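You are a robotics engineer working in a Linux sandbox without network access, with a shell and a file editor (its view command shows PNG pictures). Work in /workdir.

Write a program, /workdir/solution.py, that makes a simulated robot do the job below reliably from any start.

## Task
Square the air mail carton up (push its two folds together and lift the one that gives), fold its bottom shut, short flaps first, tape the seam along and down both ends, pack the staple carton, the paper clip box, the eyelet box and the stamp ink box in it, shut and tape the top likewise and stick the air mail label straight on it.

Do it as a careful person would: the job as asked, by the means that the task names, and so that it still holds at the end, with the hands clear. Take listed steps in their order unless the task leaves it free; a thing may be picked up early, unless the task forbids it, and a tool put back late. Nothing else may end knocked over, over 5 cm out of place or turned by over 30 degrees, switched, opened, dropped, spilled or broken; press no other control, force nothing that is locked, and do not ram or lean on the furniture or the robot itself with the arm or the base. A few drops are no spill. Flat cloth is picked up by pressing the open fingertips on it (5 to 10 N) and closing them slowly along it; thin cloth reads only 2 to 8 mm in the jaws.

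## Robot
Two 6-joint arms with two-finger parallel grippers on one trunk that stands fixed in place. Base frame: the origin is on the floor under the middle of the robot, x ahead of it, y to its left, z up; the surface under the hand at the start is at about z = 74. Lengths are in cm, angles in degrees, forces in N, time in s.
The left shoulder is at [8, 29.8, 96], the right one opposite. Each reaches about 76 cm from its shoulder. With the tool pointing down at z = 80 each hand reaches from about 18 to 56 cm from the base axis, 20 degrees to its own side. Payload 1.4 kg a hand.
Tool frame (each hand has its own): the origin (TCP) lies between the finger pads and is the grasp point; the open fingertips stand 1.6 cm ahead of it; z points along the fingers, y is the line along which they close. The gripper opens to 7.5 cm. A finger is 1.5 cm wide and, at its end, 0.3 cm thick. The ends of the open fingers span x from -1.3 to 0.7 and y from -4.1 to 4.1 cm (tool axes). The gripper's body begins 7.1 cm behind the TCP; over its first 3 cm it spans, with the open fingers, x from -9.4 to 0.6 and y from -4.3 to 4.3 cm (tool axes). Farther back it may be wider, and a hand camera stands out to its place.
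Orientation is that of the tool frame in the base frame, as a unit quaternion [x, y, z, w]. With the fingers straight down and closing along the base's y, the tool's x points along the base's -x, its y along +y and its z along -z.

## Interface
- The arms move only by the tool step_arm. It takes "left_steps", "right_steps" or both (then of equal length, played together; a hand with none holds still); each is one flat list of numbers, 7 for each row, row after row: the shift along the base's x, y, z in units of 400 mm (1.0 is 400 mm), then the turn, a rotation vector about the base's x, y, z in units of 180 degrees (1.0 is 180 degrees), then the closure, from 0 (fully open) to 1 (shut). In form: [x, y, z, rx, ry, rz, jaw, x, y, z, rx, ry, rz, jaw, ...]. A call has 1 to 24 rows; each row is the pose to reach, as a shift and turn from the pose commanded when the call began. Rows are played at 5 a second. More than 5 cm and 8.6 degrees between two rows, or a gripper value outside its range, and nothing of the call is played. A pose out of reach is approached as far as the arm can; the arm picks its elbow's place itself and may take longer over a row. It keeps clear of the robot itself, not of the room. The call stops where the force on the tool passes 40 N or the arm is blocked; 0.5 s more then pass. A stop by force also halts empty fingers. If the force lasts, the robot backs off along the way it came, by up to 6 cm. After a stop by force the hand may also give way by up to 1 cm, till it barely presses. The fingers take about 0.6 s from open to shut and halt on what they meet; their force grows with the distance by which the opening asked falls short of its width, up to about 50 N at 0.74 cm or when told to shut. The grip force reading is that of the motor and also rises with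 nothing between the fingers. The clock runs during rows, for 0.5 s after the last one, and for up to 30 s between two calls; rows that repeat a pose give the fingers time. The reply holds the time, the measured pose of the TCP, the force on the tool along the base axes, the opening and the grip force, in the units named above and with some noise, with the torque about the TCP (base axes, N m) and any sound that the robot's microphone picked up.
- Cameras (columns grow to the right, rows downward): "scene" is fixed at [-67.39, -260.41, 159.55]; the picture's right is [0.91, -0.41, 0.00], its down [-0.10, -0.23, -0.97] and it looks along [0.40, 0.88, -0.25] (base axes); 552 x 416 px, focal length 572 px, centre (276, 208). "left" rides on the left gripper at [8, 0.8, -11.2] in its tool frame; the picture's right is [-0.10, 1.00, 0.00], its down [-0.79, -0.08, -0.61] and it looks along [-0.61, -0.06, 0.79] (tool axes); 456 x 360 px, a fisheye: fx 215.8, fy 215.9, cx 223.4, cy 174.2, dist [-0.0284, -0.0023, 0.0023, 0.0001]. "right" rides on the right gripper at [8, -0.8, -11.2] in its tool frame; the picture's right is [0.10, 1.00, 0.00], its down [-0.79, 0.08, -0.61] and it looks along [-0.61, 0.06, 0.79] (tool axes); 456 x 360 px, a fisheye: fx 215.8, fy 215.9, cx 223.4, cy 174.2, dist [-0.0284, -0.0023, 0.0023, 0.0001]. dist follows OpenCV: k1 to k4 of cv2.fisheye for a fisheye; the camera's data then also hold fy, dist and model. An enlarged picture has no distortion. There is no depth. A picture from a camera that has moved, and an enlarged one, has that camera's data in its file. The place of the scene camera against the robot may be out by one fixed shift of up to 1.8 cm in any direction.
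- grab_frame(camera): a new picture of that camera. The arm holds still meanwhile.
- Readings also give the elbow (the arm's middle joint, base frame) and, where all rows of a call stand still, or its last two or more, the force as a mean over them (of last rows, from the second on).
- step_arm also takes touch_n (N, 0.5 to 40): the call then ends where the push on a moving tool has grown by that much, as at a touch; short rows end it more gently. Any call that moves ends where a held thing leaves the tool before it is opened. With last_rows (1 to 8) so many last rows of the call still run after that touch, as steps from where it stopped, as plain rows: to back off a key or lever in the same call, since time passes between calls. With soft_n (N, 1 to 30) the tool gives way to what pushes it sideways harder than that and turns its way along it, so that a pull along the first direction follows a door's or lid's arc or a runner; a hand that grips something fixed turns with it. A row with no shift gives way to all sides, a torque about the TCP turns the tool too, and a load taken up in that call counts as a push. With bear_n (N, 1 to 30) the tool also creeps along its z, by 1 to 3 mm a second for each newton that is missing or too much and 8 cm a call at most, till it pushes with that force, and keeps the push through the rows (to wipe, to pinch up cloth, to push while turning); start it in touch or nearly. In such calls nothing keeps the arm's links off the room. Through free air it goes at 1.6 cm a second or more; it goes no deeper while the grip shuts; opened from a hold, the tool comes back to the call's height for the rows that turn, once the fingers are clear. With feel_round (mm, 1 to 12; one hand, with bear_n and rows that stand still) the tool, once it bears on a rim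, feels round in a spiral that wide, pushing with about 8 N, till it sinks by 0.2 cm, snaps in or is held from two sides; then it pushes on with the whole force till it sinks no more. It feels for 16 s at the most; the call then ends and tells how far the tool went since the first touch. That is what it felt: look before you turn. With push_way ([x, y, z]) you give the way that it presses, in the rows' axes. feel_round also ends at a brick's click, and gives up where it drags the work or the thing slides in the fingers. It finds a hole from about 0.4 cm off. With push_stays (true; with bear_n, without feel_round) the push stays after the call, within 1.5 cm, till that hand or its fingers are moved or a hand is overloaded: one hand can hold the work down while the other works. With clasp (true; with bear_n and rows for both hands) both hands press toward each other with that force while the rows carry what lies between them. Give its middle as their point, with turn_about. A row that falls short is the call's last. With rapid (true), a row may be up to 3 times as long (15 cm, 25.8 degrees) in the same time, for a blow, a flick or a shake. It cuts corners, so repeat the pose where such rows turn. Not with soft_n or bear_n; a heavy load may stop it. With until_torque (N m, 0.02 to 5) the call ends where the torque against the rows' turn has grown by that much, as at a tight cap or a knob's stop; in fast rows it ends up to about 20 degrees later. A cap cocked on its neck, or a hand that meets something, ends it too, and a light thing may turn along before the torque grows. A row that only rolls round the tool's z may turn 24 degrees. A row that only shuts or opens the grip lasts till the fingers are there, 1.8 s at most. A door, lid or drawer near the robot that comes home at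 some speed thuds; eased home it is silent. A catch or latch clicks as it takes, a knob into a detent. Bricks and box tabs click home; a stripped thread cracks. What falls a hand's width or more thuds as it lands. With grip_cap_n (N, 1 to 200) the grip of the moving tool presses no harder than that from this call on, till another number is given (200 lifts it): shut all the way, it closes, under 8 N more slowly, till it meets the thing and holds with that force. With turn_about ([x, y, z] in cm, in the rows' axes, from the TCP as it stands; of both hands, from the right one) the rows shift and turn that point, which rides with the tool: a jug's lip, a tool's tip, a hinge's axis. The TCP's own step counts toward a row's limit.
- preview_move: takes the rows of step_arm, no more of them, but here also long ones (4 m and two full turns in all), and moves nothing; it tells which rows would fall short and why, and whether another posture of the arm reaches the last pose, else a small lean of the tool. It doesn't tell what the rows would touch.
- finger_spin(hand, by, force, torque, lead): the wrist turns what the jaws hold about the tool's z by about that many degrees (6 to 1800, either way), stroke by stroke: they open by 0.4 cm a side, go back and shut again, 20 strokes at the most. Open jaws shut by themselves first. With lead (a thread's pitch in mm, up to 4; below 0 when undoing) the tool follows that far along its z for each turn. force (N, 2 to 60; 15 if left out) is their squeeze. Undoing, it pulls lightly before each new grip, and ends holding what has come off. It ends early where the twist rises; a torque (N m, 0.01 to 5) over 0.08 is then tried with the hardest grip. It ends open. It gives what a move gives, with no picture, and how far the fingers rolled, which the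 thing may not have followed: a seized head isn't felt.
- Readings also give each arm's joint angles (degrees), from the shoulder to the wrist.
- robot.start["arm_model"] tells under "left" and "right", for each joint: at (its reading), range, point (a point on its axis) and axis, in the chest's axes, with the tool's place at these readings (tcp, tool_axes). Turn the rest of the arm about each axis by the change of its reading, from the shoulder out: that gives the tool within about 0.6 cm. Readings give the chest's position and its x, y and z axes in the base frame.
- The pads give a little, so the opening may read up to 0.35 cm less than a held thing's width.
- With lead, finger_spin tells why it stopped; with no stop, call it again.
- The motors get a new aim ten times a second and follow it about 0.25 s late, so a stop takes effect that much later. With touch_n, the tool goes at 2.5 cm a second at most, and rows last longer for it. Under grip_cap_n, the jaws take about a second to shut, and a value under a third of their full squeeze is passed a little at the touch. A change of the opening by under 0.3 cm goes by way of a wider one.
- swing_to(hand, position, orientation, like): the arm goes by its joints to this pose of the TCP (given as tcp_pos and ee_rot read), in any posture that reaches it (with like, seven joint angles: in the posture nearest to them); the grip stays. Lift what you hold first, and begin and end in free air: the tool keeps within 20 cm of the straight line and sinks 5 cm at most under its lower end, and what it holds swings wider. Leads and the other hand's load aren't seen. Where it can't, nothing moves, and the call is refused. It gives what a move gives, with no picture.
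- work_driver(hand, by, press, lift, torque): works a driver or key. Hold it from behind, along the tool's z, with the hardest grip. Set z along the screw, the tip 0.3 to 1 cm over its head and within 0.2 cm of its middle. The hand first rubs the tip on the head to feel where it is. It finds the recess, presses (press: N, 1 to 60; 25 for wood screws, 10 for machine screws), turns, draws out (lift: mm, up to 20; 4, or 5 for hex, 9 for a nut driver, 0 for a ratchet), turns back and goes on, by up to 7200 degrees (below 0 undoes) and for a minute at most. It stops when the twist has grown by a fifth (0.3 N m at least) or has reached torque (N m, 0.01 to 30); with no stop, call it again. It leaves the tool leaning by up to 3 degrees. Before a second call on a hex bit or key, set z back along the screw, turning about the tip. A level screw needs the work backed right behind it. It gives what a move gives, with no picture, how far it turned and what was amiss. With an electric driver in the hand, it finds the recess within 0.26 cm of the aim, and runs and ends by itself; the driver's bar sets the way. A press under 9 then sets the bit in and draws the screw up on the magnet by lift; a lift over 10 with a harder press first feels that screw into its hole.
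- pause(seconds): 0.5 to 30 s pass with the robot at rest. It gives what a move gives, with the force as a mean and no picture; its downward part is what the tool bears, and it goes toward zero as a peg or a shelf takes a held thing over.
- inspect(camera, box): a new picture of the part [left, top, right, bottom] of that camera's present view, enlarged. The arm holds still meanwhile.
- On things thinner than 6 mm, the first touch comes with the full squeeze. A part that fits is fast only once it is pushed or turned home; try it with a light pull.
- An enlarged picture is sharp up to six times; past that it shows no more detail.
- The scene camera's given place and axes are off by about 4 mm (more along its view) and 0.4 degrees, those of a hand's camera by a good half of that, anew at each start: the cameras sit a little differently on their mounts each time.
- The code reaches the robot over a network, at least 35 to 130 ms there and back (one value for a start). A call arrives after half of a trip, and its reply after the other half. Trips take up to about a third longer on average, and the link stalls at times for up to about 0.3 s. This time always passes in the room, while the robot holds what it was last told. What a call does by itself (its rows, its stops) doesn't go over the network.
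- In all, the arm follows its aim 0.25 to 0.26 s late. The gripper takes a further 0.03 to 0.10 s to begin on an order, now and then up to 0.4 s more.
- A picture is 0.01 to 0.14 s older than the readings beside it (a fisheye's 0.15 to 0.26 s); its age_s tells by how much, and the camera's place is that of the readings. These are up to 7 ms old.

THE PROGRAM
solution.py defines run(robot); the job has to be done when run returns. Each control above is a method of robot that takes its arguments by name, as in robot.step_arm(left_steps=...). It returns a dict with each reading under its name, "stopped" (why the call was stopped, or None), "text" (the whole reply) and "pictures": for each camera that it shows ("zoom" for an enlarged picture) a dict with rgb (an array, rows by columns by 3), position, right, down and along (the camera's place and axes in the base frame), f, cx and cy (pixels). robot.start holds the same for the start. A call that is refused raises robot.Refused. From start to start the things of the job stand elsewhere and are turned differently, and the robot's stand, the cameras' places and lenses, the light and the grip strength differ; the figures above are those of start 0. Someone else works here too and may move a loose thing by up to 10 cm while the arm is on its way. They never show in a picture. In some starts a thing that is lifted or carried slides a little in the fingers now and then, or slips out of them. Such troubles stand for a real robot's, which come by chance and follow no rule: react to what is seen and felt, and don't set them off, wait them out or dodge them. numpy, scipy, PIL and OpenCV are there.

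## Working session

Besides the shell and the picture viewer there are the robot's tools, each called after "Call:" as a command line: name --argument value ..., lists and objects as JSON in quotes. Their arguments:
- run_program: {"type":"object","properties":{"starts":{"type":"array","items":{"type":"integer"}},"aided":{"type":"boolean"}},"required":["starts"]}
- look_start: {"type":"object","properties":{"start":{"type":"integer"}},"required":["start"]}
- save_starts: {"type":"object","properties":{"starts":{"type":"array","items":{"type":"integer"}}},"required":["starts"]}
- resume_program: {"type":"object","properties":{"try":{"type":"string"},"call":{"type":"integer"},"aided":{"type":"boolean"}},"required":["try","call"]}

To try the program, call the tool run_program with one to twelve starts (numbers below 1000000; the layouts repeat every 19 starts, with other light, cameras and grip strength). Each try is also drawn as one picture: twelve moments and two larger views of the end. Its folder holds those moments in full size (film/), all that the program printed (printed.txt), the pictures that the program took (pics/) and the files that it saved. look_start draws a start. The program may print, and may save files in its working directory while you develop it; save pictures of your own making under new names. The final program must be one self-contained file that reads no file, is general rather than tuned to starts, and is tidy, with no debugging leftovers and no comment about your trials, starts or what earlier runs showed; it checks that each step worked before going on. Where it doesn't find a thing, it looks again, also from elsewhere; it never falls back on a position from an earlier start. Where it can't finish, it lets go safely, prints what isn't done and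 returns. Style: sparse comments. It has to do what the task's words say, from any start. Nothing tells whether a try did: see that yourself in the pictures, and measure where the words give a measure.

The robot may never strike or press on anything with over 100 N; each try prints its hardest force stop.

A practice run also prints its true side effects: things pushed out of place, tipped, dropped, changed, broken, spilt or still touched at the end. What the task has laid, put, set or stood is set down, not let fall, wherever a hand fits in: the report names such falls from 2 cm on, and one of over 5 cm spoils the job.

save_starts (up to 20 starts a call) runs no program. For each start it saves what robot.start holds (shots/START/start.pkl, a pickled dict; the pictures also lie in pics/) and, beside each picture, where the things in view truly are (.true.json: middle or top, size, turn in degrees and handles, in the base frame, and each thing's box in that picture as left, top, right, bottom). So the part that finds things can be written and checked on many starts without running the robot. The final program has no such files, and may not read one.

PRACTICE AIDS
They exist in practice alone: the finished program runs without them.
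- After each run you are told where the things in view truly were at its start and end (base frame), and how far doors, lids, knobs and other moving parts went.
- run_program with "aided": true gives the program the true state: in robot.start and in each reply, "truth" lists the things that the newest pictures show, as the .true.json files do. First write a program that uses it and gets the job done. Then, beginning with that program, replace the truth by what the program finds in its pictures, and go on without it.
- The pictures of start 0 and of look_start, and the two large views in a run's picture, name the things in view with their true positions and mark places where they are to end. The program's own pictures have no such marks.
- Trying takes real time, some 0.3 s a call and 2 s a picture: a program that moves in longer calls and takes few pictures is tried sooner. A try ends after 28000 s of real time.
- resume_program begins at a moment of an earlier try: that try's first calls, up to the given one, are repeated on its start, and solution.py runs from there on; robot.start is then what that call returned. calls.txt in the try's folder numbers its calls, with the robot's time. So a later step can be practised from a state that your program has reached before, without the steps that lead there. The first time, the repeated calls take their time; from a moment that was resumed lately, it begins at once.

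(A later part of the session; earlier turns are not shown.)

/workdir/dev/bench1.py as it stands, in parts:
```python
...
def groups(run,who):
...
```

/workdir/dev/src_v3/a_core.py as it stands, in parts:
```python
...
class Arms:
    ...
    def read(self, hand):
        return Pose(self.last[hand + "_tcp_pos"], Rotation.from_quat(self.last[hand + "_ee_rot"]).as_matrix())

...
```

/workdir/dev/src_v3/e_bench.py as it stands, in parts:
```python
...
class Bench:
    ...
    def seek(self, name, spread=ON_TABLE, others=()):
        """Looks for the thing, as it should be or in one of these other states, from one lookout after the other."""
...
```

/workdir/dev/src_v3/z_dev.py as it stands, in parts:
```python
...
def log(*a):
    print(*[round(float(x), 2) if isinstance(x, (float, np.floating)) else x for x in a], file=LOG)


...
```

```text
truly, at the start (base frame, cm): air mail carton middle [30.0, 2.0, 74.2], turned -90.0 degrees; staple carton middle [47.4, 2.3, 75.5], turned -126.0 degrees; air mail carton inside top [25.5, 2.0, 81.3], turned -90.0 degrees; paper clip box middle [47.0, 25.0, 75.2], turned -135.0 degrees; eyelet box middle [40.4, 40.7, 75.4], turned -15.0 degrees; stamp ink box middle [51.2, 14.0, 75.7], turned 94.0 degrees; air mail label middle [43.5, -50.0, 81.5], turned -90.0 degrees; air mail carton back wall middle [30.0, -12.0, 75.1], turned to 178.0 degrees (shut 90.0, open 0.0); air mail carton back top flap middle [38.6, -12.0, 75.1], turned to 0.0 degrees (shut 90.0, open 0.0); air mail carton back bottom flap middle [21.4, -12.0, 75.1], turned to 0.0 degrees (shut 90.0, open 0.0); air mail carton front top flap middle [38.6, 2.0, 74.2], turned to 0.0 degrees (shut 90.0, open 0.0); air mail carton left wall middle [30.0, 5.5, 74.8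], turned to 2.0 degrees (shut 90.0, open 0.0); air mail carton front bottom flap middle [21.4, 2.0, 74.2], turned to 0.0 degrees (shut 90.0, open 0.0); air mail carton left top flap middle [38.2, 5.5, 74.8], turned to 0.0 degrees (shut 90.0, open 0.0); air mail carton left bottom flap middle [21.8, 5.5, 74.8], turned to 0.0 degrees (shut 90.0, open 0.0); blue tape gun middle [29.9, -36.6, 76.9], turned 10.0 degrees
truly, at the end (base frame, cm): air mail carton middle [50.1, 0.8, 79.2], turned -102.0 degrees; air mail label middle [45.3, 0.8, 84.5], turned -11.0 degrees; blue tape gun middle [29.9, -36.8, 76.9], turned 10.0 degrees; label feeder middle [46.1, -50.0, 77.7], turned -90.0 degrees; air mail carton left top flap middle [44.6, 8.9, 83.7], turned to 92.7 degrees (shut 90.0, open 0.0); air mail carton left wall middle [45.2, 12.4, 79.2], turned to 87.3 degrees (shut 90.0, open 0.0); air mail carton right wall middle [40.7, -8.5, 79.2], turned to 87.3 degrees (shut 90.0, open 0.0); air mail carton right top flap middle [41.3, -5.0, 83.8], turned to 92.0 degrees (shut 90.0, open 0.0); air mail carton back top flap middle [39.4, 2.4, 84.3], turned to 90.0 degrees (shut 90.0, open 0.0); air mail carton back wall middle [35.9, 3.2, 79.2], turned to 92.7 degrees (shut 90.0, open 0.0); air mail carton front top flap middle [46.6, 1.5, 84.3], turned to 90.3 degrees (shut 90.0, open 0.0)
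truly, parts that move: air mail carton back wall turns from 90 (shut) to 0 (open) degrees: 178 at the start, 45 to 178 on the way, 92.7 at the end; air mail carton back top flap turns from 90 (shut) to 0 (open) degrees: 0 at the start, -10.3 to 90.4 on the way, 90 at the end; air mail carton back bottom flap turns from 90 (shut) to 0 (open) degrees: 0 at the start, -0.1 to 90.4 on the way, 90 at the end; air mail carton front top flap turns from 90 (shut) to 0 (open) degrees: 0 at the start, -6.8 to 90.4 on the way, 90.3 at the end; air mail carton left wall turns from 90 (shut) to 0 (open) degrees: 2 at the start, 2 to 135 on the way, 87.3 at the end; air mail carton front bottom flap turns from 90 (shut) to 0 (open) degrees: 0 at the start, 0 to 90.4 on the way, 90 at the end; air mail carton left top flap turns from 90 (shut) to 0 (open) degrees: 0 at the start, -0.2 to 153.8 on the way, 92.7 at the end; air mail carton left bottom flap turns from 90 (shut) to 0 (open) degrees: 0 at the start, 0 to 153.4 on the way, 89.7 at the end

start 183: the program ran to its end; ended at 869 s after 477 calls; force stops 0; side effects: none; picture: runs/061_start183/film.png
truly, at the start (base frame, cm): staple carton middle [25.3, 45.2, 75.5], turned 171.0 degrees; air mail carton inside top [35.5, 12.0, 81.3], turned -90.0 degrees; paper clip box middle [31.0, 32.6, 75.2], turned -9.0 degrees; eyelet box middle [39.8, 26.4, 75.4], turned 95.0 degrees; stamp ink box middle [58.0, 14.7, 75.7], turned -166.0 degrees; air mail label middle [53.5, -40.0, 81.5], turned -90.0 degrees; air mail carton back bottom flap middle [31.4, -2.0, 75.1], turned to 0.0 degrees (shut 90.0, open 0.0); air mail carton right bottom flap middle [31.8, -5.5, 74.4], turned to -0.0 degrees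 (shut 90.0, open 0.0); air mail carton back wall middle [40.0, -2.0, 75.1], turned to 178.0 degrees (shut 90.0, open 0.0); air mail carton left bottom flap middle [31.8, 15.5, 74.8], turned to 0.0 degrees (shut 90.0, open 0.0); air mail carton right wall middle [40.0, -5.5, 74.4], turned to 2.0 degrees (shut 90.0, open 0.0); air mail carton left wall middle [40.0, 15.5, 74.8], turned to 2.0 degrees (shut 90.0, open 0.0); air mail carton front bottom flap middle [31.4, 12.0, 74.2], turned to 0.0 degrees (shut 90.0, open 0.0); air mail carton back top flap middle [48.6, -2.0, 75.1], turned to 0.0 degrees (shut 90.0, open 0.0); air mail carton left top flap middle [48.2, 15.5, 74.8], turned to 0.0 degrees (shut 90.0, open 0.0); air mail carton right top flap middle [48.2, -5.5, 74.4], turned to -0.0 degrees (shut 90.0, open 0.0)
truly, at the end (base frame, cm): air mail carton middle [50.1, 0.5, 79.2], turned -102.0 degrees; air mail label middle [45.5, 0.8, 84.5], turned -13.0 degrees; blue tape gun middle [39.7, -26.6, 76.9], turned 10.0 degrees; air mail carton left top flap middle [44.7, 8.7, 83.8], turned to 91.6 degrees (shut 90.0, open 0.0); air mail carton left wall middle [45.3, 12.2, 79.2], turned to 87.6 degrees (shut 90.0, open 0.0); label feeder middle [56.1, -40.0, 77.7], turned -90.0 degrees; air mail carton right wall middle [40.8, -8.7, 79.2], turned to 87.6 degrees (shut 90.0, open 0.0); air mail carton right top flap middle [41.4, -5.2, 83.8], turned to 91.1 degrees (shut 90.0, open 0.0); air mail carton back top flap middle [39.5, 2.3, 84.3], turned to 90.0 degrees (shut 90.0, open 0.0); air mail carton back wall middle [36.0, 3.0, 79.2], turned to 92.4 degrees (shut 90.0, open 0.0); air mail carton front top flap middle [46.7, 1.3, 84.3], turned to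 90.3 degrees (shut 90.0, open 0.0); air mail carton back bottom flap middle [39.5, 2.3, 74.2], turned to 90.0 degrees (shut 90.0, open 0.0)
truly, parts that move: air mail carton back bottom flap turns from 90 (shut) to 0 (open) degrees: 0 at the start, 0 to 90.4 on the way, 90 at the end; air mail carton right bottom flap turns from 90 (shut) to 0 (open) degrees: -0 at the start, -0 to 153.4 on the way, 89.7 at the end; air mail carton back wall turns from 90 (shut) to 0 (open) degrees: 178 at the start, 45 to 178 on the way, 92.4 at the end; air mail carton left bottom flap turns from 90 (shut) to 0 (open) degrees: 0 at the start, 0 to 152.4 on the way, 89.7 at the end; air mail carton right wall turns from 90 (shut) to 0 (open) degrees: 2 at the start, 2 to 135 on the way, 87.6 at the end; air mail carton left wall turns from 90 (shut) to 0 (open) degrees: 2 at the start, 2 to 135 on the way, 87.6 at the end; air mail carton front bottom flap turns from 90 (shut) to 0 (open) degrees: 0 at the start, 0 to 90.4 on the way, 90 at the end; air mail carton back top flap turns from 90 (shut) to 0 (open) degrees: 0 at the start, -10.4 to 90.4 on the way, 90 at the end

start 184: the program ran to its end; ended at 852 s after 465 calls; force stops 0; side effects: none; picture: runs/061_start184/film.png
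truly, at the start (base frame, cm): staple carton middle [24.4, 31.7, 75.5], turned 136.0 degrees; air mail carton inside top [34.6, 13.9, 81.3], turned -129.0 degrees; paper clip box middle [43.9, 41.5, 75.2], turned 27.0 degrees; eyelet box middle [41.8, 29.4, 75.4], turned -91.0 degrees; stamp ink box middle [54.7, 22.1, 75.7], turned 177.0 degrees; air mail label middle [56.9, -44.9, 81.5], turned -74.0 degrees; air mail carton left bottom flap middle [33.9, 19.0, 74.8], turned to 0.0 degrees (shut 90.0, open 0.0); air mail carton back wall middle [29.2, 0.2, 75.1], turned to 178.0 degrees (shut 90.0, open 0.0); air mail carton right wall middle [26.9, -2.5, 74.4], turned to 2.0 degrees (shut 90.0, open 0.0); air mail carton front bottom flap middle [31.4, 16.5, 74.2], turned to 0.0 degrees (shut 90.0, open 0.0); air mail carton back top flap middle [35.8, -5.3, 75.1], turned to 0.0 degrees (shut 90.0, open 0.0); air mail carton right top flap middle [33.3, -7.7, 74.4], turned to -0.0 degrees (shut 90.0, open 0.0); air mail carton back bottom flap middle [22.5, 5.7, 75.1], turned to 0.0 degrees (shut 90.0, open 0.0); air mail carton left wall middle [40.3, 13.7, 74.8], turned to 2.0 degrees (shut 90.0, open 0.0); air mail carton front top flap middle [44.7, 5.5, 74.2], turned to 0.0 degrees (shut 90.0, open 0.0); air mail carton left top flap middle [46.6, 8.5, 74.8], turned to 0.0 degrees (shut 90.0, open 0.0)
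truly, at the end (base frame, cm): air mail carton middle [49.8, 0.4, 79.2], turned -103.0 degrees; air mail label middle [44.8, 0.3, 84.5], turned -12.0 degrees; blue tape gun middle [35.0, -40.1, 76.9], turned -1.0 degrees; air mail carton left top flap middle [44.5, 8.6, 83.8], turned to 92.2 degrees (shut 90.0, open 0.0); air mail carton left wall middle [45.1, 12.1, 79.2], turned to 87.3 degrees (shut 90.0, open 0.0); air mail carton right wall middle [40.4, -8.7, 79.2], turned to 87.3 degrees (shut 90.0, open 0.0); air mail carton right top flap middle [41.1, -5.2, 83.9], turned to 90.8 degrees (shut 90.0, open 0.0); air mail carton back top flap middle [39.2, 2.2, 84.3], turned to 89.9 degrees (shut 90.0, open 0.0); label feeder middle [59.4, -44.2, 77.7], turned -74.0 degrees; air mail carton back wall middle [35.7, 3.0, 79.2], turned to 92.7 degrees (shut 90.0, open 0.0); air mail carton front top flap middle [46.4, 1.2, 84.3], turned to 90.3 degrees (shut 90.0, open 0.0); air mail carton right bottom flap middle [41.0, -5.2, 74.5], turned to 89.7 degrees (shut 90.0, open 0.0); air mail carton back bottom flap middle [39.2, 2.2, 74.2], turned to 90.0 degrees (shut 90.0, open 0.0)
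truly, parts that move: air mail carton left bottom flap turns from 90 (shut) to 0 (open) degrees: 0 at the start, 0 to 151.8 on the way, 89.7 at the end; air mail carton back wall turns from 90 (shut) to 0 (open) degrees: 178 at the start, 45 to 178 on the way, 92.7 at the end; air mail carton right wall turns from 90 (shut) to 0 (open) degrees: 2 at the start, 2 to 135 on the way, 87.3 at the end; air mail carton front bottom flap turns from 90 (shut) to 0 (open) degrees: 0 at the start, 0 to 90.4 on the way, 90 at the end; air mail carton back top flap turns from 90 (shut) to 0 (open) degrees: 0 at the start, -10.5 to 90.4 on the way, 89.9 at the end; air mail carton right top flap turns from 90 (shut) to 0 (open) degrees: -0 at the start, -2 to 150.7 on the way, 90.8 at the end; air mail carton back bottom flap turns from 90 (shut) to 0 (open) degrees: 0 at the start, 0 to 90.4 on the way, 90 at the end; air mail carton left wall turns from 90 (shut) to 0 (open) degrees: 2 at the start, 2 to 135 on the way, 87.3 at the end

start 185: the program ran to its end; ended at 826 s after 447 calls; force stops 0; side effects: none; picture: runs/061_start185/film.png
truly, at the start (base frame, cm): air mail carton middle [40.5, 12.9, 74.2], turned 9.0 degrees; staple carton middle [40.3, 33.8, 75.5], turned 138.0 degrees; air mail carton inside top [41.2, 8.5, 81.3], turned 9.0 degrees; paper clip box middle [47.9, 49.9, 75.2], turned -19.0 degrees; eyelet box middle [57.3, 40.4, 75.4], turned 151.0 degrees; stamp ink box middle [68.6, 34.4, 75.7], turned -130.0 degrees; air mail label middle [69.7, -32.7, 81.5], turned -111.0 degrees; air mail carton left top flap middle [35.7, 20.5, 74.8], turned to 0.0 degrees (shut 90.0, open 0.0); air mail carton front top flap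 middle [39.1, 21.5, 74.2], turned to 0.0 degrees (shut 90.0, open 0.0); air mail carton left bottom flap middle [38.3, 4.2, 74.8], turned to 0.0 degrees (shut 90.0, open 0.0); air mail carton left wall middle [37.0, 12.4, 74.8], turned to 2.0 degrees (shut 90.0, open 0.0); air mail carton front bottom flap middle [41.8, 4.4, 74.2], turned to 0.0 degrees (shut 90.0, open 0.0); air mail carton back top flap middle [52.9, 23.6, 75.1], turned to 0.0 degrees (shut 90.0, open 0.0); air mail carton back wall middle [54.3, 15.1, 75.1], turned to 178.0 degrees (shut 90.0, open 0.0); blue tape gun middle [47.0, -25.4, 76.9], turned 3.0 degrees; air mail carton back bottom flap middle [55.6, 6.6, 75.1], turned to 0.0 degrees (shut 90.0, open 0.0)
truly, at the end (base frame, cm): air mail carton middle [49.6, 1.5, 79.2], turned -93.0 degrees; air mail label middle [45.5, 0.8, 84.5], turned -4.0 degrees; blue tape gun middle [47.1, -25.4, 76.9], turned 3.0 degrees; air mail carton left wall middle [42.9, 12.2, 79.2], turned to 87.3 degrees (shut 90.0, open 0.0); air mail carton left top flap middle [42.9, 8.7, 83.8], turned to 92.2 degrees (shut 90.0, open 0.0); air mail carton right wall middle [41.8, -9.1, 79.2], turned to 87.3 degrees (shut 90.0, open 0.0); air mail carton right top flap middle [41.9, -5.5, 83.8], turned to 91.4 degrees (shut 90.0, open 0.0); air mail carton back top flap middle [38.7, 1.4, 84.3], turned to 90.0 degrees (shut 90.0, open 0.0); air mail carton back wall middle [35.2, 1.6, 79.2], turned to 92.7 degrees (shut 90.0, open 0.0); air mail carton front top flap middle [46.0, 1.7, 84.3], turned to 90.3 degrees (shut 90.0, open 0.0); air mail carton right bottom flap middle [41.9, -5.5, 74.5], turned to 89.7 degrees (shut 90.0, open 0.0); air mail carton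 back bottom flap middle [38.7, 1.4, 74.2], turned to 90.0 degrees (shut 90.0, open 0.0)
truly, parts that move: air mail carton left top flap turns from 90 (shut) to 0 (open) degrees: 0 at the start, 0 to 153.1 on the way, 92.2 at the end; air mail carton front top flap turns from 90 (shut) to 0 (open) degrees: 0 at the start, -8.3 to 90.4 on the way, 90.3 at the end; air mail carton left bottom flap turns from 90 (shut) to 0 (open) degrees: 0 at the start, 0 to 152.5 on the way, 89.7 at the end; air mail carton left wall turns from 90 (shut) to 0 (open) degrees: 2 at the start, 2 to 135 on the way, 87.3 at the end; air mail carton front bottom flap turns from 90 (shut) to 0 (open) degrees: 0 at the start, 0 to 90.4 on the way, 90 at the end; air mail carton back top flap turns from 90 (shut) to 0 (open) degrees: 0 at the start, -10.1 to 90.4 on the way, 90 at the end; air mail carton back wall turns from 90 (shut) to 0 (open) degrees: 178 at the start, 45 to 178 on the way, 92.7 at the end; air mail carton back bottom flap turns from 90 (shut) to 0 (open) degrees: 0 at the start, 0 to 90.4 on the way, 90 at the end

start 186: the program ran to its end; ended at 872 s after 485 calls; force stops 0; side effects: none; picture: runs/061_start186/film.png
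truly, at the start (base frame, cm): air mail carton middle [36.2, 4.0, 74.2], turned -61.0 degrees; staple carton middle [55.2, 34.6, 75.5], turned 37.0 degrees; air mail carton inside top [32.3, 1.8, 81.3], turned -61.0 degrees; paper clip box middle [24.0, 30.7, 75.2], turned 117.0 degrees; eyelet box middle [34.9, 25.6, 75.4], turned -20.0 degrees; stamp ink box middle [41.9, 40.2, 75.7], turned 157.0 degrees; air mail label middle [41.8, -48.8, 81.5], turned -113.0 degrees; label feeder middle [44.2, -49.9, 77.7], turned -113.0 degrees; blue tape gun middle [46.0, -29.2, 76.9], turned 1.0 degrees; air mail carton left top flap middle [41.7, 11.1, 74.8], turned to 0.0 degrees (shut 90.0, open 0.0); air mail carton left wall middle [34.5, 7.1, 74.8], turned to 2.0 degrees (shut 90.0, open 0.0); air mail carton front top flap middle [43.7, 8.2, 74.2], turned to 0.0 degrees (shut 90.0, open 0.0); air mail carton right bottom flap middle [37.5, -15.3, 74.4], turned to -0.0 degrees (shut 90.0, open 0.0); air mail carton left bottom flap middle [27.3, 3.1, 74.8], turned to 0.0 degrees (shut 90.0, open 0.0); air mail carton back bottom flap middle [35.5, -12.4, 75.1], turned to 0.0 degrees (shut 90.0, open 0.0); air mail carton front bottom flap middle [28.7, -0.2, 74.2], turned to 0.0 degrees (shut 90.0, open 0.0)
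truly, at the end (base frame, cm): air mail carton middle [49.9, -1.1, 79.2], turned -113.0 degrees; air mail label middle [45.1, 0.0, 84.5], turned -20.0 degrees; label feeder middle [44.2, -49.9, 77.7], turned -113.0 degrees; blue tape gun middle [46.1, -29.4, 76.9], turned 0.0 degrees; air mail carton right wall middle [39.0, -8.5, 79.2], turned to 87.3 degrees (shut 90.0, open 0.0); air mail carton left top flap middle [46.0, 7.9, 83.8], turned to 92.6 degrees (shut 90.0, open 0.0); air mail carton right top flap middle [40.2, -5.1, 83.9], turned to 90.4 degrees (shut 90.0, open 0.0); air mail carton left wall middle [47.3, 11.2, 79.2], turned to 87.3 degrees (shut 90.0, open 0.0); air mail carton back top flap middle [39.7, 2.5, 84.3], turned to 90.0 degrees (shut 90.0, open 0.0); air mail carton back wall middle [36.4, 3.9, 79.2], turned to 92.7 degrees (shut 90.0, open 0.0); air mail carton right bottom flap middle [40.2, -5.1, 74.5], turned to 89.7 degrees (shut 90.0, open 0.0); air mail carton front top flap middle [46.6, 0.3, 84.3], turned to 90.3 degrees (shut 90.0, open 0.0)
truly, parts that move: air mail carton left top flap turns from 90 (shut) to 0 (open) degrees: 0 at the start, 0 to 153.9 on the way, 92.6 at the end; air mail carton left wall turns from 90 (shut) to 0 (open) degrees: 2 at the start, 2 to 135 on the way, 87.3 at the end; air mail carton front top flap turns from 90 (shut) to 0 (open) degrees: 0 at the start, -8.8 to 90.4 on the way, 90.3 at the end; air mail carton right bottom flap turns from 90 (shut) to 0 (open) degrees: -0 at the start, -0 to 149.7 on the way, 89.7 at the end; air mail carton left bottom flap turns from 90 (shut) to 0 (open) degrees: 0 at the start, 0 to 149.9 on the way, 89.7 at the end; air mail carton back bottom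 flap turns from 90 (shut) to 0 (open) degrees: 0 at the start, 0 to 90.4 on the way, 90 at the end; air mail carton front bottom flap turns from 90 (shut) to 0 (open) degrees: 0 at the start, 0 to 90.3 on the way, 90 at the end; air mail carton back wall turns from 90 (shut) to 0 (open) degrees: 178 at the start, 45 to 178 on the way, 92.7 at the end

start 187: the program ran to its end; ended at 890 s after 479 calls; force stops 0; side effects: none; picture: runs/061_start187/film.png
truly, at the start (base frame, cm): air mail carton middle [38.9, 4.5, 74.2], turned -80.0 degrees; staple carton middle [62.9, 28.4, 75.5], turned 180.0 degrees; air mail carton inside top [34.5, 3.7, 81.3], turned -80.0 degrees; paper clip box middle [49.2, 22.0, 75.2], turned 11.0 degrees; eyelet box middle [55.6, 40.8, 75.4], turned -86.0 degrees; stamp ink box middle [67.7, 17.1, 75.7], turned 90.0 degrees; air mail label middle [68.0, -34.3, 81.5], turned -63.0 degrees; air mail carton back bottom flap middle [33.0, -10.8, 75.1], turned to 0.0 degrees (shut 90.0, open 0.0); air mail carton right bottom flap middle [34.0, -14.2, 74.4], turned to -0.0 degrees (shut 90.0, open 0.0); air mail carton front bottom flap middle [30.4, 2.9, 74.2], turned to 0.0 degrees (shut 90.0, open 0.0); air mail carton left bottom flap middle [30.2, 6.5, 74.8], turned to 0.0 degrees (shut 90.0, open 0.0); air mail carton back wall middle [41.5, -9.3, 75.1], turned to 178.0 degrees (shut 90.0, open 0.0); air mail carton right wall middle [42.1, -12.7, 74.4], turned to 2.0 degrees (shut 90.0, open 0.0); air mail carton left wall middle [38.3, 8.0, 74.8], turned to 2.0 degrees (shut 90.0, open 0.0); air mail carton back top flap middle [50.0, -7.7, 75.1], turned to 0.0 degrees (shut 90.0, open 0.0);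 air mail carton front top flap middle [47.4, 6.1, 74.2], turned to 0.0 degrees (shut 90.0, open 0.0)
truly, at the end (base frame, cm): air mail carton middle [50.0, 0.5, 79.2], turned -103.0 degrees; air mail label middle [45.2, 1.0, 84.5], turned -12.0 degrees; blue tape gun middle [43.7, -27.6, 76.9], turned 5.0 degrees; air mail carton left top flap middle [44.6, 8.6, 83.8], turned to 91.5 degrees (shut 90.0, open 0.0); air mail carton left wall middle [45.3, 12.2, 79.2], turned to 87.4 degrees (shut 90.0, open 0.0); air mail carton right wall middle [40.6, -8.7, 79.2], turned to 87.4 degrees (shut 90.0, open 0.0); air mail carton right top flap middle [41.3, -5.2, 83.9], turned to 90.0 degrees (shut 90.0, open 0.0); air mail carton back top flap middle [39.4, 2.2, 84.3], turned to 89.9 degrees (shut 90.0, open 0.0); air mail carton back wall middle [35.9, 3.0, 79.2], turned to 92.6 degrees (shut 90.0, open 0.0); air mail carton front top flap middle [46.5, 1.2, 84.3], turned to 90.3 degrees (shut 90.0, open 0.0); air mail carton back bottom flap middle [39.4, 2.2, 74.2], turned to 90.0 degrees (shut 90.0, open 0.0)
truly, parts that move: air mail carton back bottom flap turns from 90 (shut) to 0 (open) degrees: 0 at the start, 0 to 90.4 on the way, 90 at the end; air mail carton right bottom flap turns from 90 (shut) to 0 (open) degrees: -0 at the start, -0 to 151.9 on the way, 89.7 at the end; air mail carton front bottom flap turns from 90 (shut) to 0 (open) degrees: 0 at the start, 0 to 90.4 on the way, 89.9 at the end; air mail carton left bottom flap turns from 90 (shut) to 0 (open) degrees: 0 at the start, 0 to 151.6 on the way, 89.7 at the end; air mail carton back wall turns from 90 (shut) to 0 (open) degrees: 178 at the start, 45 to 178 on the way, 92.6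 at the end; air mail carton right wall turns from 90 (shut) to 0 (open) degrees: 2 at the start, 2 to 135 on the way, 87.4 at the end; air mail carton left wall turns from 90 (shut) to 0 (open) degrees: 2 at the start, 2 to 135 on the way, 87.4 at the end; air mail carton back top flap turns from 90 (shut) to 0 (open) degrees: 0 at the start, -10.1 to 90.4 on the way, 89.9 at the end
```

```bash
cd /workdir; for d in runs/061_*; do echo "${d: -3}: $(grep -cE 'UNSURE' $d/log.txt) unsure; $(grep -E 'FAILED|FINISHED' $d/log.txt | cut -c1-60 | tr '\n' ' ') $(grep -E 'STOP' $d/log.txt | cut -c1-90| tr '\n' ' ') thuds $(grep -c thud $d/log.txt) snaps $(grep -c snap $d/log.txt)"; done; grep -h INSIDE runs/061_start176/log.txt | cut -c1-300
```

```text
176: 1 unsure; FINISHED   thuds 0 snaps 2
177: 3 unsure; FINISHED     [37] STOP stopped in row 3 (right hand): the held thing left the tool; the commanded po  thuds 0 snaps 2
178: 2 unsure; FINISHED   thuds 0 snaps 2
179: 0 unsure; FINISHED   thuds 0 snaps 2
180: 0 unsure; FINISHED   thuds 0 snaps 2
181: 0 unsure; FINISHED   thuds 0 snaps 2
182: 0 unsure; FINISHED   thuds 0 snaps 2
183: 0 unsure; FINISHED   thuds 0 snaps 2
184: 3 unsure; FINISHED   thuds 0 snaps 2
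185: 0 unsure; FINISHED   thuds 0 snaps 2
186: 0 unsure; FINISHED   thuds 0 snaps 2
187: 0 unsure; FINISHED   thuds 0 snaps 2
INSIDE staple carton True ('(1.9 0.7 1.6)', 86.0, 4) (2.3, 1.2)
INSIDE paper clip box True ('(-6.5 1.5 1.4)', -91.0, 0) (-6.0, 1.8)
INSIDE eyelet box True ('(-6.5 -3.6 1.6)', -91.0, 0) (-6.4, -3.8)
INSIDE stamp ink box True ('(1.5 -3.9 1.8)', 88.0, 3) (1.4, -4.2)
```

```bash
cd /workdir; cat src/i_tape.py src/k_label.py
```

```text
# ---------------------------------------------------------------- taping

UPENDED = np.column_stack([-Z, -X, Y])
FOOTPRINT = np.pad(lattice((-10.9, 10.9), (-7.4, 7.4), (0,)), ((0, 0), (0, 1)))
WALL, ROLLER, TAIL = 12.15, 1.4, 4.4

# The roller's place along the seam and over the lid, the gun's tilt, and its push along the seam and upward.
BEFORE_WALL = (-15, 5, 5)
FIRST_WALL = ((-14.3, 2, 0), (-14.3, -TAIL, 0), (-WALL, -TAIL, 0), (-WALL, -TAIL, 0, 6), (-WALL, -0.6, 0, 6), (-WALL, 0.4, 0, 2),
              (-12.4, 2.9, 0), (-9.5, 3.2, 5), (-9.5, ROLLER, 8), (-9.5, ROLLER, 8, 0, -6), (-2, ROLLER, 10, 0, -6))
SEAM = ((9.5, ROLLER, 15, 0, -6), (10.5, 1.8, 18), (13, 1.8, 26))
LAST_WALL = [((13, -1.6, tilt), (WALL, -1.6, tilt, -6), (WALL, -TAIL, tilt, -6)) for tilt in (50, 43)]
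CUT = ((WALL, -TAIL, 36, -4), (WALL, -TAIL, 31, -4), (WALL, 0.8 - TAIL, 30, -4), (WALL, 1.6 - TAIL, 28, -4), (WALL, 2.4 - TAIL, 26, -4))
AWAY = ((15, -5.5, 40), (16, 4, 22), (5, 7, 10))


def lid_of(carton):
    return rim_of(carton).shifted(CARD / 2 * Z)


def rolling(lid, grip, along, up, tilt, push=0.0, lift=0.0):
    return lid @ Pose((along, 0, up), rot(Y, tilt) @ UPENDED) @ grip, lid.R @ vec(push, 0, lift)


def straddling(lid, up, force=0.0):
    """The open left fingertips on both long flaps, near the seam's last end."""
    return tip(lid @ (6.5, 0, up), leaning(heading(lid.R[:, 0]), 42)), -force * Z


def pinning(lid, up, force=0.0):
    """The shut left fingertips on the lid, beside the gun's way."""
    return tip(lid @ (7, -5.6, up), leaning(heading(lid.R[:, 0]) - 45, 55, -45)), -force * Z


def taping_place(bench):
    """Where on the table, and how turned, the carton leaves both arms most room for taping."""
    height, held = lid_of(bench.things["carton"]).p[2], placed(BACKWARD.inv(), GUN_BALLS)
    obstacles, best = bench.room.obstacles(("carton", "gun", "table")), (None, -np.inf)

    def rooms(lid):
        yield clear_of(placed(Pose((*lid.p[:2], TABLE + 1), lid.R), FOOTPRINT), obstacles) + 1
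        for left, keys in ((straddling(lid, 0)[0], FIRST_WALL[1::9]), (pinning(lid, 0)[0], SEAM[:1] + LAST_WALL[0][::2] + CUT[1:2])):
            yield margin("left", left) / 8
            for key in keys:
                pose = rolling(lid, BACKWARD, *key)[0]
                balls = np.vstack([arm_balls("right", pose, 2), placed(pose, held)])
                yield from (margin("right", pose) / 8, clear_of(balls[6:], obstacles), apart(balls, arm_balls("left", left, 3)))
        for h in HANDS:
            pose = herding(h, lid, 3)[0]
            yield from (margin(h, pose) / 5, clear_of(arm_balls(h, pose, OPEN)[6:], obstacles))

    for x, y, yaw in lattice(bench.spot[0] + vec(0, 2, -2, -4, -6), (2, 0, 4, -2, -4), (140, 136, 144, 148)):
        if x >= bench.near + 10:
            lid, least = Pose((x, y, height), rot(Z, yaw)), 3.0
            for room in rooms(lid):
                least = min(least, room)
                if least < best[1] + 0.1:
                    break
            else:
                best = lid, least
    return best[0]


def seat_in_hand(bench):
    """The right hand's grip on the gun as the roll's outline shows it; None if the gun has slid or turned too far."""
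    def seat(shape):
        return Pose(shape[:3], rot(Y, shape[3])) @ BACKWARD.inv()

    hand, views = bench.arms.pose("right"), bench.views(["right"], hiding=())
    roll = Thing(lambda shape: GUN.at(seat(shape)).boxes(), GUN.colours[:-1], 0.7)
    fit = max((Fit([roll.at(hand, (0, 0, 0, pivot))], [(0,) * 6 + (1.5, 0.2, 0.5, 12)], views, FROM_AFAR)
               for pivot in (0, -20, 20, -40)), key=lambda fit: fit.share)
    grip = seat(fit.thing.shape).inv() if fit.sure else BACKWARD
    bench.room.held["right"] = placed(grip.inv(), GUN_BALLS)
    if not grip.near(BACKWARD, 3, 10):
        return None
    return BACKWARD.toward(grip, np.interp(grip.inv().gap(BACKWARD.inv())[0], (1, 2), (0.5, 1)))


def roll_strip(bench, grip):
    """Holds the flaps down and rolls one strip up the first wall, along the seam and down the last."""
    arms = bench.arms

    def lid():
        return lid_of(bench.things["carton"])

    def roll(keys, **options):
        return arms.go("right", [rolling(lid(), grip, *key) for key in keys], hold=1, **options)

    def hold_down():
        arms.go("left", straddling(lid(), 5), speed=10)
        for up, force, opening in ((2.4, 10, OPEN), (1.5, 11, 5), (0.6, 11, 3.2)):
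            arms.go("left", straddling(lid(), up, force), speed=4, opening=opening, hold=1)

    def pin():
        arms.go("left", [arms.want["left"], straddling(lid(), 5)], speed=5)
        arms.go("left", pinning(lid(), 3), opening=0)
        arms.go("left", [pinning(lid(), 0.4), pinning(lid(), 0.4, 10)], speed=3, hold=1)

    arms.point["right"], arms.load["right"] = grip.inv().p, (GUN_WEIGHT * Z, grip.inv() @ GUN_MIDDLE)
    if not bench.hover("carton", lambda: {"left": straddling(lid(), 9)[0]}, OPEN, LOOSE):
        return False
    hold_down()
    note_flaps(bench, LONG, 89)
    bench.see("carton", bench.views(["left"]), (1, 1, 0, 0, 0, 3), 0)
    if not (roll(FIRST_WALL[:2], speed=8) or roll(FIRST_WALL[2:], speed=3)):
        pin()
        if not (roll(SEAM[:1], speed=4) or roll(SEAM[1:] + LAST_WALL[0], speed=3, spin=15) and roll(LAST_WALL[1], speed=3, spin=15)):
            for key in CUT:
                if roll([key], speed=4, spin=15) or "snap" in arms.last["text"]:
                    break
            roll(AWAY, speed=8)
    arms.go("left", [arms.want["left"], arms.want["left"].shifted(6 * Z)], speed=8)
    return True


def lay_tape(bench):
    for _ in range(4):
        draw_gun(bench)
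        bench.room.travel(left=stance("left", *LOOKOUTS[0]), speed=15, spin=30,
                          right=rolling(lid_of(bench.things["carton"]), BACKWARD, *BEFORE_WALL)[0])
        bench.arms.wait(1)
        grip = holds(bench, "right", HANDLE) and seat_in_hand(bench)
        rolled = grip and roll_strip(bench, grip)
        bench.room.travel(left=HOME["left"])
        lay_gun(bench, bench.gun_park, grip or BACKWARD)
        if rolled:
            return
        herd(bench, taping_place(bench))
    raise Failed("the tape gun does not stay in the hand")


def taped(bench):
    """Whether the tape's deeper colour shows all along the seam and down both ends."""
    views, lid = bench.look_from(LOOKOUTS[0]), lid_of(bench.things["carton"])
    spots = [(vec(x, 0, 0), Z) for x in range(-9, 10, 3)] + [(vec(10.9 * side, 0, -2.2), side * X) for side in (-1, 1)]

    def warmth(view, points):
        red, _, blue = np.log(view.read(view.rgb, view.pixels(points)[None])[0].T + 0.025)
        return np.median(red - blue)

    def contrast(view, spot, normal):
        points = lid @ (spot + lattice((0,), (-1, 0, 1, -5.4, -4.7, -4, 4, 4.7, 5.4), (0,)))
        seen = unit(view.pose.p - points[1]) @ lid.R @ normal > 0.15 and view.shows(points[:3]).all()
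        return warmth(view, points[:3]) - warmth(view, points[3:]) if seen else 0

    return all(max(contrast(view, *spot) for view in views) > 0.17 for spot in spots)


def tape_shut(bench):
    for _ in range(3):
        herd(bench, taping_place(bench))
        lay_tape(bench)
        shut = check_flaps(bench, LONG).min() > 78
        herd(bench)
        if shut and taped(bench):
            return
    raise Failed("the tape does not hold the seam")


# ---------------------------------------------------------------- labelling

PEEL = vec(-1.9, 0, 0)


def label_grip(skew, pitch, roll):
    """The fingertips on the label's free end, which is bent up by the pitch about the feeder's edge."""
    return Pose(PEEL, rot(Y, pitch)) @ Pose(-1.9 * X, rot(Z, skew) @ frame(X, -Z) @ rot(Z, roll)) @ Pose(-1.6 * Z)


def label_opening(grip):
    return min(2.2 + 7.6 * abs(grip.R[0, 1]), OPEN)


def label_place(lid):
    return lid @ Pose((0, -2.9, 0.1))


def to_label(label, grip):
    at = label @ grip
    return [at.shifted(up * Z - back * flat(heading(at.R[:, 2]))) for back, up in ((5, 4), (5, 0), (0, 0))]


def off_feeder(label, grip):
    return [(label @ grip).shifted(up * Z - back * label.R[:, 0]) for back, up in ((3.5, 0.8), (5, 11))]


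def laying(place, grip, angle):
    """The hand on the arc about the label's far end."""
    return place @ Pose(10 * (X - rot(Y, angle) @ X) - (0.6, 0, 0.35)) @ grip


def dabbing(place, along, up, force=0.0):
    return tip(place @ (along, 0, up), leaning(100, 42)), -force * Z


def label_plan(bench):
    """The grip to take the label with, the grip to lay it with and the carton's place that leave most room."""
    room, label, carton, best = bench.room, bench.things["label"].pose, bench.things["carton"], (None, -np.inf)
    lids = [Pose((*bench.spot[:2], lid_of(carton).p[2]), rot(Z, yaw)) for yaw in (90, 80, 70)]
    for skew, roll in itertools.product((0, -10, 10, -20, 20, -30, 30), (90, -90)):
        grip = label_grip(skew, 22, roll)
        lid, lay = room.easiest("right", lids, lambda lid: [laying(label_place(lid), grip, a) for a in (0, 60)], ("carton",), 1.5, 2)
        herded = carton.at(lid @ lid_of(carton).inv() @ carton.pose)
        obstacles = np.vstack([room.obstacles(("label", "feeder", "carton")), herded.boxes()])
        for pitch in (20, 30, 40, 50):
            pick = label_grip(skew, pitch, roll)
            ease = room.ease("right", to_label(label, pick) + off_feeder(label, pick), obstacles, label_opening(pick))
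            score = min(ease, lay, 2) - 0.01 * abs(skew) - 0.01 * pitch
            best = max(best, ((pick, grip, lid), score), key=lambda pair: pair[1])
    return best[0]


def take_label(bench, grip):
    """Pinches the label's free end and peels it off; says whether the feeder is then seen bare."""
    arms = bench.arms
    there = bench.hover("label", lambda: {"right": to_label(bench.things["label"].pose, grip)[0]}, label_opening(grip))
    label = bench.things["label"].pose
    bench.room.fixed["feeder"] = FEEDER.at(label).boxes()
    if not there:
        return False
    arms.go("right", to_label(label, grip)[1:], speed=5, hold=1)
    for opening in np.linspace(label_opening(grip), 0, 8)[1:]:
        arms.grip("right", opening)
    arms.go("right", off_feeder(label, grip)[0], speed=3)
    arms.go("right", off_feeder(label, grip)[1], speed=6, hold=1)
    return probed(bench.views(["right"]), label.p[None], label.R, LABEL.probes[:1])[0] < 0.3


def present_label(bench, grip):
    """Holds the label over its place."""
    def poses():
        place = label_place(lid_of(bench.things["carton"]))
        return {"left": dabbing(place, 12, 9)[0], "right": laying(place, grip, 75)}

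    bench.room.held["right"] = placed(grip.inv(), beads(2 * PEEL, (2, 0, -6), 3.5, 3))
    bench.room.travel(**poses(), opening={"left": 3.5}, speed=12, spin=25, hold=1)
    bench.follow("carton", poses, None, LOOSE)


def lay_label(bench, grip):
    """Lowers the label from its far end on, presses it down with the left hand and draws the right one out."""
    arms, place = bench.arms, label_place(lid_of(bench.things["carton"]))

    def dab(along):
        arms.go("left", [arms.want["left"].shifted(1.5 * Z), dabbing(place, along, 1.5), dabbing(place, along, 0.3),
                         dabbing(place, along, 0.3, 6)], speed=4, hold=1)

    arms.go("right", laying(place, grip, 55), speed=3, spin=15, hold=1)
    arms.go("right", [laying(place, grip, angle) for angle in (45, 35, 25, 15, 6)], speed=3, hold=1)
    arms.go("left", dabbing(place, 3, 2), speed=10)
    for along in (3, 0):
        dab(along)
    bench.room.held["right"] = NOTHING
    arms.shift("right", 0.5 * Z, opening=1.4, hold=2)
    arms.shift("right", -3.5 * place.R[:, 0], speed=2, hold=1)
    arms.shift("right", -6 * place.R[:, 0] + 4 * Z, speed=8)
    for along in (-3.2, -5.2, 1, 5.2):
        dab(along)
    arms.go("left", [arms.want["left"], dabbing(place, 12, 9)], speed=8)
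    bench.things["label"] = LABEL.at(place)


def check_label(bench):
    views = []
    for place in LOOKOUTS[::-1]:
        views += bench.look_from(place)
        if bench.see("carton", views, LOOSE) and bench.see("label", views, radius=4):
            label = lid_of(bench.things["carton"]).inv() @ bench.things["label"].pose
            if abs(heading(label.R[:, 0])) < 8:
                return
    raise Failed("the label is not seen to sit straight on the carton")


def stick_label(bench):
    for attempt in range(4):
        pick, grip, lid = label_plan(bench)
        herd(bench, lid)
        bench.room.travel(left=HOME["left"])
        if take_label(bench, pick.shifted(0.25 * attempt * X)):
            present_label(bench, grip)
            lay_label(bench, grip)
            return check_label(bench)
    raise Failed("the label did not come off the feeder")
```

```bash
cd /workdir; sed -n 1,400p runs/061_start177/log.txt | awk -F'[][]' '$2>=28 && $2<=70' | cut -c1-190; grep -h UNSURE runs/061_*/log.txt | cut -c1-200
```

```text
near 15.0 ends 70.0 -70.0 spot [35.62  2.   74.  ]
[28] ~take_gun:5 | r (26.3 -34.7 85.5) e(-0.0 -0.0 -0.1) F(0 0 1) w5.5  
[29] SEE gun (48.9 -31.7 76.9) hd 16  0.71/79 ERR(-0.3 0.2 -0.0)(-0.0 -0.0 0.6)
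[30] take_up:4 | r (26.2 -34.5 78.1) e(-0.1 0.2 -0.0) F(0 0 1) w5.5  
[31] take_up:4 | r (26.1 -34.6 75.6) e(-0.1 0.1 -0.0) F(-0 0 1) w5.5  
[32] take_up:5 | r (26.1 -34.7 75.6) e(-0.1 0.1 -0.0) F(0 -0 2) w2.2  
[34] take_up:9 | r (26.2 -34.6 86.4) e(-0.1 0.1 -0.2) F(-0 -0 -5) w2.2  
[35] ~set_down:4 | r (28.1 -50.4 86.5) e(-0.1 -0.2 -0.1) F(-2 0 -4) w2.2  
[36] set_down:7 | r (28.5 -50.7 78.1) e(0.3 -0.5 0.5) F(0 0 1) w0.0  
   [37] STOP stopped in row 3 (right hand): the held thing left the tool; the commanded pose is now the measured one
[38] set_down:8 | r (28.1 -50.5 77.2) e(0.0 0.0 0.0) F(0 -0 -1) w0.0  
[39] let_go:3 | r (27.7 -50.4 76.9) e(-0.4 0.0 -0.3) F(-1 -0 1) w0.0  
[40] let_go:4 | r (27.4 -50.3 76.7) e(-0.7 0.2 -0.5) F(0 -0 0) w5.5  
[41] set_down:11 | r (27.3 -50.3 87.7) e(-0.8 0.2 -0.6) F(-1 0 -1) w5.5  
[42] SEE gun (46.8 -36.7 76.9) hd 62  0.00/32 0.76/68 0.76/68 0.00/25 ERR(-0.3 -0.2 0.0)(-0.0 0.0 -0.5)
[43] ~take_gun:5 | r (32.7 -54.6 84.3) e(-0.7 0.3 -0.5) F(-1 1 0) w5.5  
[45] regain:6 | r (33.6 -55.1 84.8) e(0.2 -0.1 -0.0) F(-2 1 0) w5.5  
[46] SEE gun (46.8 -36.8 76.9) hd 62  0.64/82 ERR(-0.3 -0.3 0.0)(-0.0 0.0 -0.2)
[47] take_up:4 | r (33.6 -55.1 77.2) e(0.1 -0.1 -0.1) F(1 -1 1) w5.5  
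[48] take_up:4 | r (33.4 -55.0 74.7) e(-0.0 0.0 -0.1) F(0 -0 1) w5.5  
[49] take_up:5 | r (33.4 -55.0 74.6) e(-0.0 0.1 -0.2) F(-1 1 1) w2.2  
[51] take_up:9 | r (33.6 -54.8 85.6) e(0.2 0.2 -0.2) F(-0 0 -5) w2.2  
[52] ~set_down:4 | r (28.5 -49.9 85.6) e(0.2 0.2 -0.2) F(2 -1 -4) w2.2  
[53] set_down:7 | r (28.4 -49.8 76.7) e(0.1 0.3 -0.1) F(-0 -0 -3) w2.2  
[54] set_down:8 | r (28.5 -49.9 74.7) e(0.2 0.1 -0.1) F(-0 0 -2) w2.2  
[55] let_go:3 | r (28.5 -50.0 74.7) e(0.1 0.1 -0.1) F(-1 -0 2) w2.2  
[56] let_go:4 | r (28.4 -50.0 74.6) e(0.1 0.1 -0.2) F(0 0 1) w5.5  
[57] set_down:11 | r (28.2 -49.9 85.4) e(-0.1 0.2 -0.4) F(-0 0 -2) w5.5  
[58] SEE gun (46.7 -36.8 76.9) hd 43  0.64/82 ERR(-0.5 0.1 0.0)(-0.0 0.0 0.0)
[59] ~make_room:5 | r (30.6 -35.9 99.3) e(0.1 0.1 -0.2) F(1 -1 0) w5.5  
[60] ~take_box:5 | l (33.6 25.2 82.4) e(-0.0 -0.1 0.1) F(-1 0 1) w7.3  
[62] regain:6 | l (33.4 25.3 82.1) e(-0.2 -0.1 -0.2) F(-1 0 1) w7.3  
[63] SEE staple carton (33.8 25.3 74.0) hd 38  0.91/49 ERR(-0.1 0.3 -0.0)(0.0 0.0 0.3)
[64] take_up:4 | l (34.0 25.2 77.9) e(0.2 -0.1 0.1) F(-1 1 0) w7.3  
[65] take_up:4 | l (33.9 25.2 75.3) e(0.0 -0.1 -0.0) F(0 0 0) w7.3  
[66] take_up:5 | l (33.8 25.3 75.1) e(-0.0 0.0 -0.2) F(0 0 1) w4.5  
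[68] take_up:9 | l (33.7 25.3 82.1) e(-0.1 -0.0 -0.2) F(1 -0 -3) w4.5  
[69] ~set_down:4 | l (47.0 35.1 82.4) e(-0.0 0.1 0.1) F(-3 0 -2) w4.5  
[70] set_down:7 | l (47.1 35.1 77.2) e(0.1 0.1 -0.1) F(1 -0 -1) w4.5  
[435] SEE carton (42.1 2.3 79.3) hd 70 UNSURE 0.70/144 0.69/143 0.36/89 0.70/144 shape(87 87 93 82 93 89 94 89 93) ERR(-1.1 0.2 0.1)(0.0 0.1 2.7)(0 -3 3 -8 3 -1 2 -1 2)
[142] SEE carton (35.0 6.7 81.4) hd 87 UNSURE 0.69/148 0.17/48 0.24/58 0.16/49 shape(89 -1 -1 1 -0 -0 -1 -0 -2) ERR(-0.2 -0.2 0.0)(-0.1 -0.1 -0.2)(-1 -1 -1 1 -0 -0 -1 -0 -2)
[173] SEE carton (35.3 2.1 86.1) hd 89 UNSURE 0.69/158 0.69/158 0.31/70 0.70/165 shape(89 52 94 52 93 -1 -1 5 -1) ERR(-0.6 -0.8 0.0)(0.0 -0.1 -2.6)(2 2 3 1 -0 1 -1 -1 -1)
[173] SEE carton (35.3 2.1 86.1) hd 89 UNSURE 0.69/158 0.69/158 0.31/70 0.70/165 shape(89 52 94 52 93 -1 -1 5 -1) ERR(-0.6 -0.8 0.0)(0.0 -0.1 -2.6)(2 2 3 1 -0 1 -1 -1 -1)
[153] SEE carton (41.8 1.3 86.2) hd 147 UNSURE 0.68/103 0.17/20 0.37/49 0.22/25 shape(88 49 93 51 93 -0 -1 8 -1) ERR(-0.0 -0.5 0.0)(0.2 -0.0 -0.3)(0 -1 1 -1 1 -0 -1 6 -1)
[191] SEE carton (42.8 1.8 86.2) hd 152 UNSURE 0.52/98 0.55/102 0.35/71 0.52/119 shape(89 87 93 89 93 -2 2 4 3) ERR(-0.1 -0.2 0.0)(0.1 -0.1 -0.2)(2 -4 1 -1 1 -2 2 2 3)
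[127] SEE carton (41.2 2.0 86.2) hd 90 UNSURE 0.70/142 0.70/142 0.33/52 0.61/127 shape(87 51 93 54 93 0 -1 4 -2) ERR(0.1 -0.0 0.0)(0.0 0.2 0.1)(-0 -1 2 1 2 -1 -1 3 -2)
[130] SEE carton (41.2 2.0 86.2) hd 90 UNSURE 0.69/289 0.69/289 0.34/124 0.70/285 shape(87 51 93 54 93 0 -1 4 -2) ERR(0.1 -0.0 0.0)(0.0 0.2 0.1)(-0 -1 2 1 2 -1 -1 3 -2)
[130] SEE carton (41.2 2.0 86.2) hd 90 UNSURE 0.69/289 0.69/289 0.34/124 0.70/285 shape(87 51 93 54 93 0 -1 4 -2) ERR(0.1 -0.0 0.0)(0.0 0.2 0.1)(-0 -1 2 1 2 -1 -1 3 -2)
```

```bash
cd /workdir; cat > /tmp/c.py <<'E'
import re,glob,collections,numpy as np
rows=[]
for f in sorted(glob.glob('/workdir/runs/05[5-8]_*/log.txt')+glob.glob('/workdir/runs/061_*/log.txt')):
    for l in open(f):
        if 'SEE carton' in l:
            sh=[(float(a),int(b)) for a,b in re.findall(r'(\d\.\d\d)/(\d+)',l)]
            e=re.search(r'ERR\((.*?)\)\((.*?)\)\((.*?)\)',l)
            if not sh or not e: continue
            p,r,s=[np.array(x.split(),float) for x in e.groups()]
            rows.append((f.split('/')[-2],l.split()[0],'UNSURE' in l,re.search(r'seek(\d+)',l),sh,np.linalg.norm(p),np.linalg.norm(r),np.abs(s).max()))
print(len(rows),sum(r[2] for r in rows))
best=np.array([max(a for a,b in r[4]) for r in rows]); print(np.histogram(best,np.arange(.4,1.01,.05)))
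print('seek sizes',collections.Counter(r[3].group(1) for r in rows if r[3]))
for r in rows:
    if r[3] and int(r[3].group(1))>2: print(r[0],r[1],r[3].group(0),r[4],'%.1f %.1f %.0f'%r[5:])
print('unsure with first share>.6: errors of the kept belief')
print(sorted((r[4][0][0],round(r[5],1),round(r[6],1)) for r in rows if r[2]))
by=collections.defaultdict(list)
for r,b in zip(rows,best): by[r[0]].append(b)
print(sorted((round(float(np.median(v)),2),k[-3:]) for k,v in by.items())[:8])
E
python /tmp/c.py | sed 's/np.float64//g' | cut -c1-1800
```

```text
2306 22
(array([  0,   0,   0,   1,   1,   9, 109, 296, 606, 571, 501, 212]), array([0.4 , 0.45, 0.5 , 0.55, 0.6 , 0.65, 0.7 , 0.75, 0.8 , 0.85, 0.9 ,
       0.95, 1.  ]))
seek sizes Counter({'2': 238, '1': 2})
unsure with first share>.6: errors of the kept belief
[(0.52, (0.2), (0.2)), (0.64, (0.2), (0.3)), (0.66, (0.4), (0.3)), (0.67, (0.1), (0.1)), (0.68, (0.2), (0.3)), (0.68, (0.5), (0.4)), (0.68, (1.3), (2.6)), (0.69, (0.1), (0.2)), (0.69, (0.1), (0.2)), (0.69, (0.3), (0.2)), (0.69, (0.3), (0.2)), (0.69, (0.5), (0.2)), (0.69, (1.0), (2.0)), (0.69, (1.0), (2.6)), (0.69, (1.0), (2.6)), (0.69, (1.2), (2.2)), (0.7, (0.1), (0.2)), (0.7, (0.1), (0.2)), (0.7, (0.3), (0.1)), (0.7, (0.9), (1.2)), (0.7, (0.9), (1.2)), (0.7, (1.1), (2.7))]
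[(0.81, '177'), (0.81, '178'), (0.82, '139'), (0.82, '140'), (0.83, '153'), (0.83, '182'), (0.84, '127'), (0.84, '134')]
```

```bash
cd /workdir; cat > /tmp/c.py <<'E'
import re,glob,collections
n=0
for f in sorted(glob.glob('/workdir/runs/04[6-9]_*/log.txt')+glob.glob('/workdir/runs/05[0-8]_*/log.txt')+glob.glob('/workdir/runs/061_*/log.txt')):
    L=open(f).read().split('\n')
    if not any('take_up' in l for l in L): continue
    n+=1; held={}; takes=0; out=[]
    for i,l in enumerate(L):
        m=re.match(r'\[(\d+)\] (\S+) ',l)
        if not m: continue
        for h,x,w in re.findall(r'\| ([lr]) \((.*?)\) .*? w(\d\.\d)',l):
            w=float(w)
            if m.group(2)=='take_up:5' or m.group(2).startswith('take_up:6'):
                if w>1.5: held[h]=(int(m.group(1)),w); takes+=1
            elif m.group(2).startswith('let_go:4'): held.pop(h,None)
            elif h in held and w<held[h][1]-1:
                out.append('%s take#%d +%d %s (%s)'%(h,takes,int(m.group(1))-held[h][0],m.group(2),x)); held.pop(h)
    if out: print(f.split('/')[-2],out)
print(n)
E
python /tmp/c.py
```

```text
046_start47 ['l take#2 +2 take_up:9 (45.6 19.1 82.3)']
048_start71 ['l take#4 +3 ~put_in:15 (36.2 32.8 99.5)']
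050_start60 ['r take#1 +14 lay_tape:21 (66.9 -23.7 116.6)']
051_start60 ['l take#3 +3 take_up:9 (56.2 45.3 82.9)']
051_start73 ['r take#5 +31 ~set_down:4 (40.6 -44.4 89.9)']
051_start75 ['l take#9 +3 take_up:9 (48.1 35.8 82.3)', 'l take#12 +4 ~put_in:15 (32.6 36.9 96.8)']
053_start120 ['l take#8 +4 ~put_in:15 (33.0 33.7 99.2)']
055_start130 ['l take#7 +3 take_up:9 (46.5 33.3 82.1)']
055_start137 ['l take#5 +3 take_up:9 (37.6 53.8 82.2)']
055_start139 ['l take#7 +4 ~put_in:15 (29.9 34.1 92.9)']
057_start140 ['r take#1 +3 take_up:9 (27.3 -31.3 86.9)']
057_start163 ['r take#1 +4 ~set_down:4 (30.8 -40.8 95.9)', 'l take#3 +6 set_down:8 (49.1 32.9 76.9)']
058_start168 ['l take#6 +4 ~put_in:15 (34.3 33.9 99.4)']
058_start171 ['l take#3 +4 ~set_down:4 (57.2 34.0 83.9)', 'l take#9 +3 take_up:9 (29.8 33.2 82.8)']
058_start172 ['l take#5 +4 ~put_in:15 (38.2 28.5 99.4)']
061_start177 ['r take#1 +4 set_down:7 (28.5 -50.7 78.1)']
84
```

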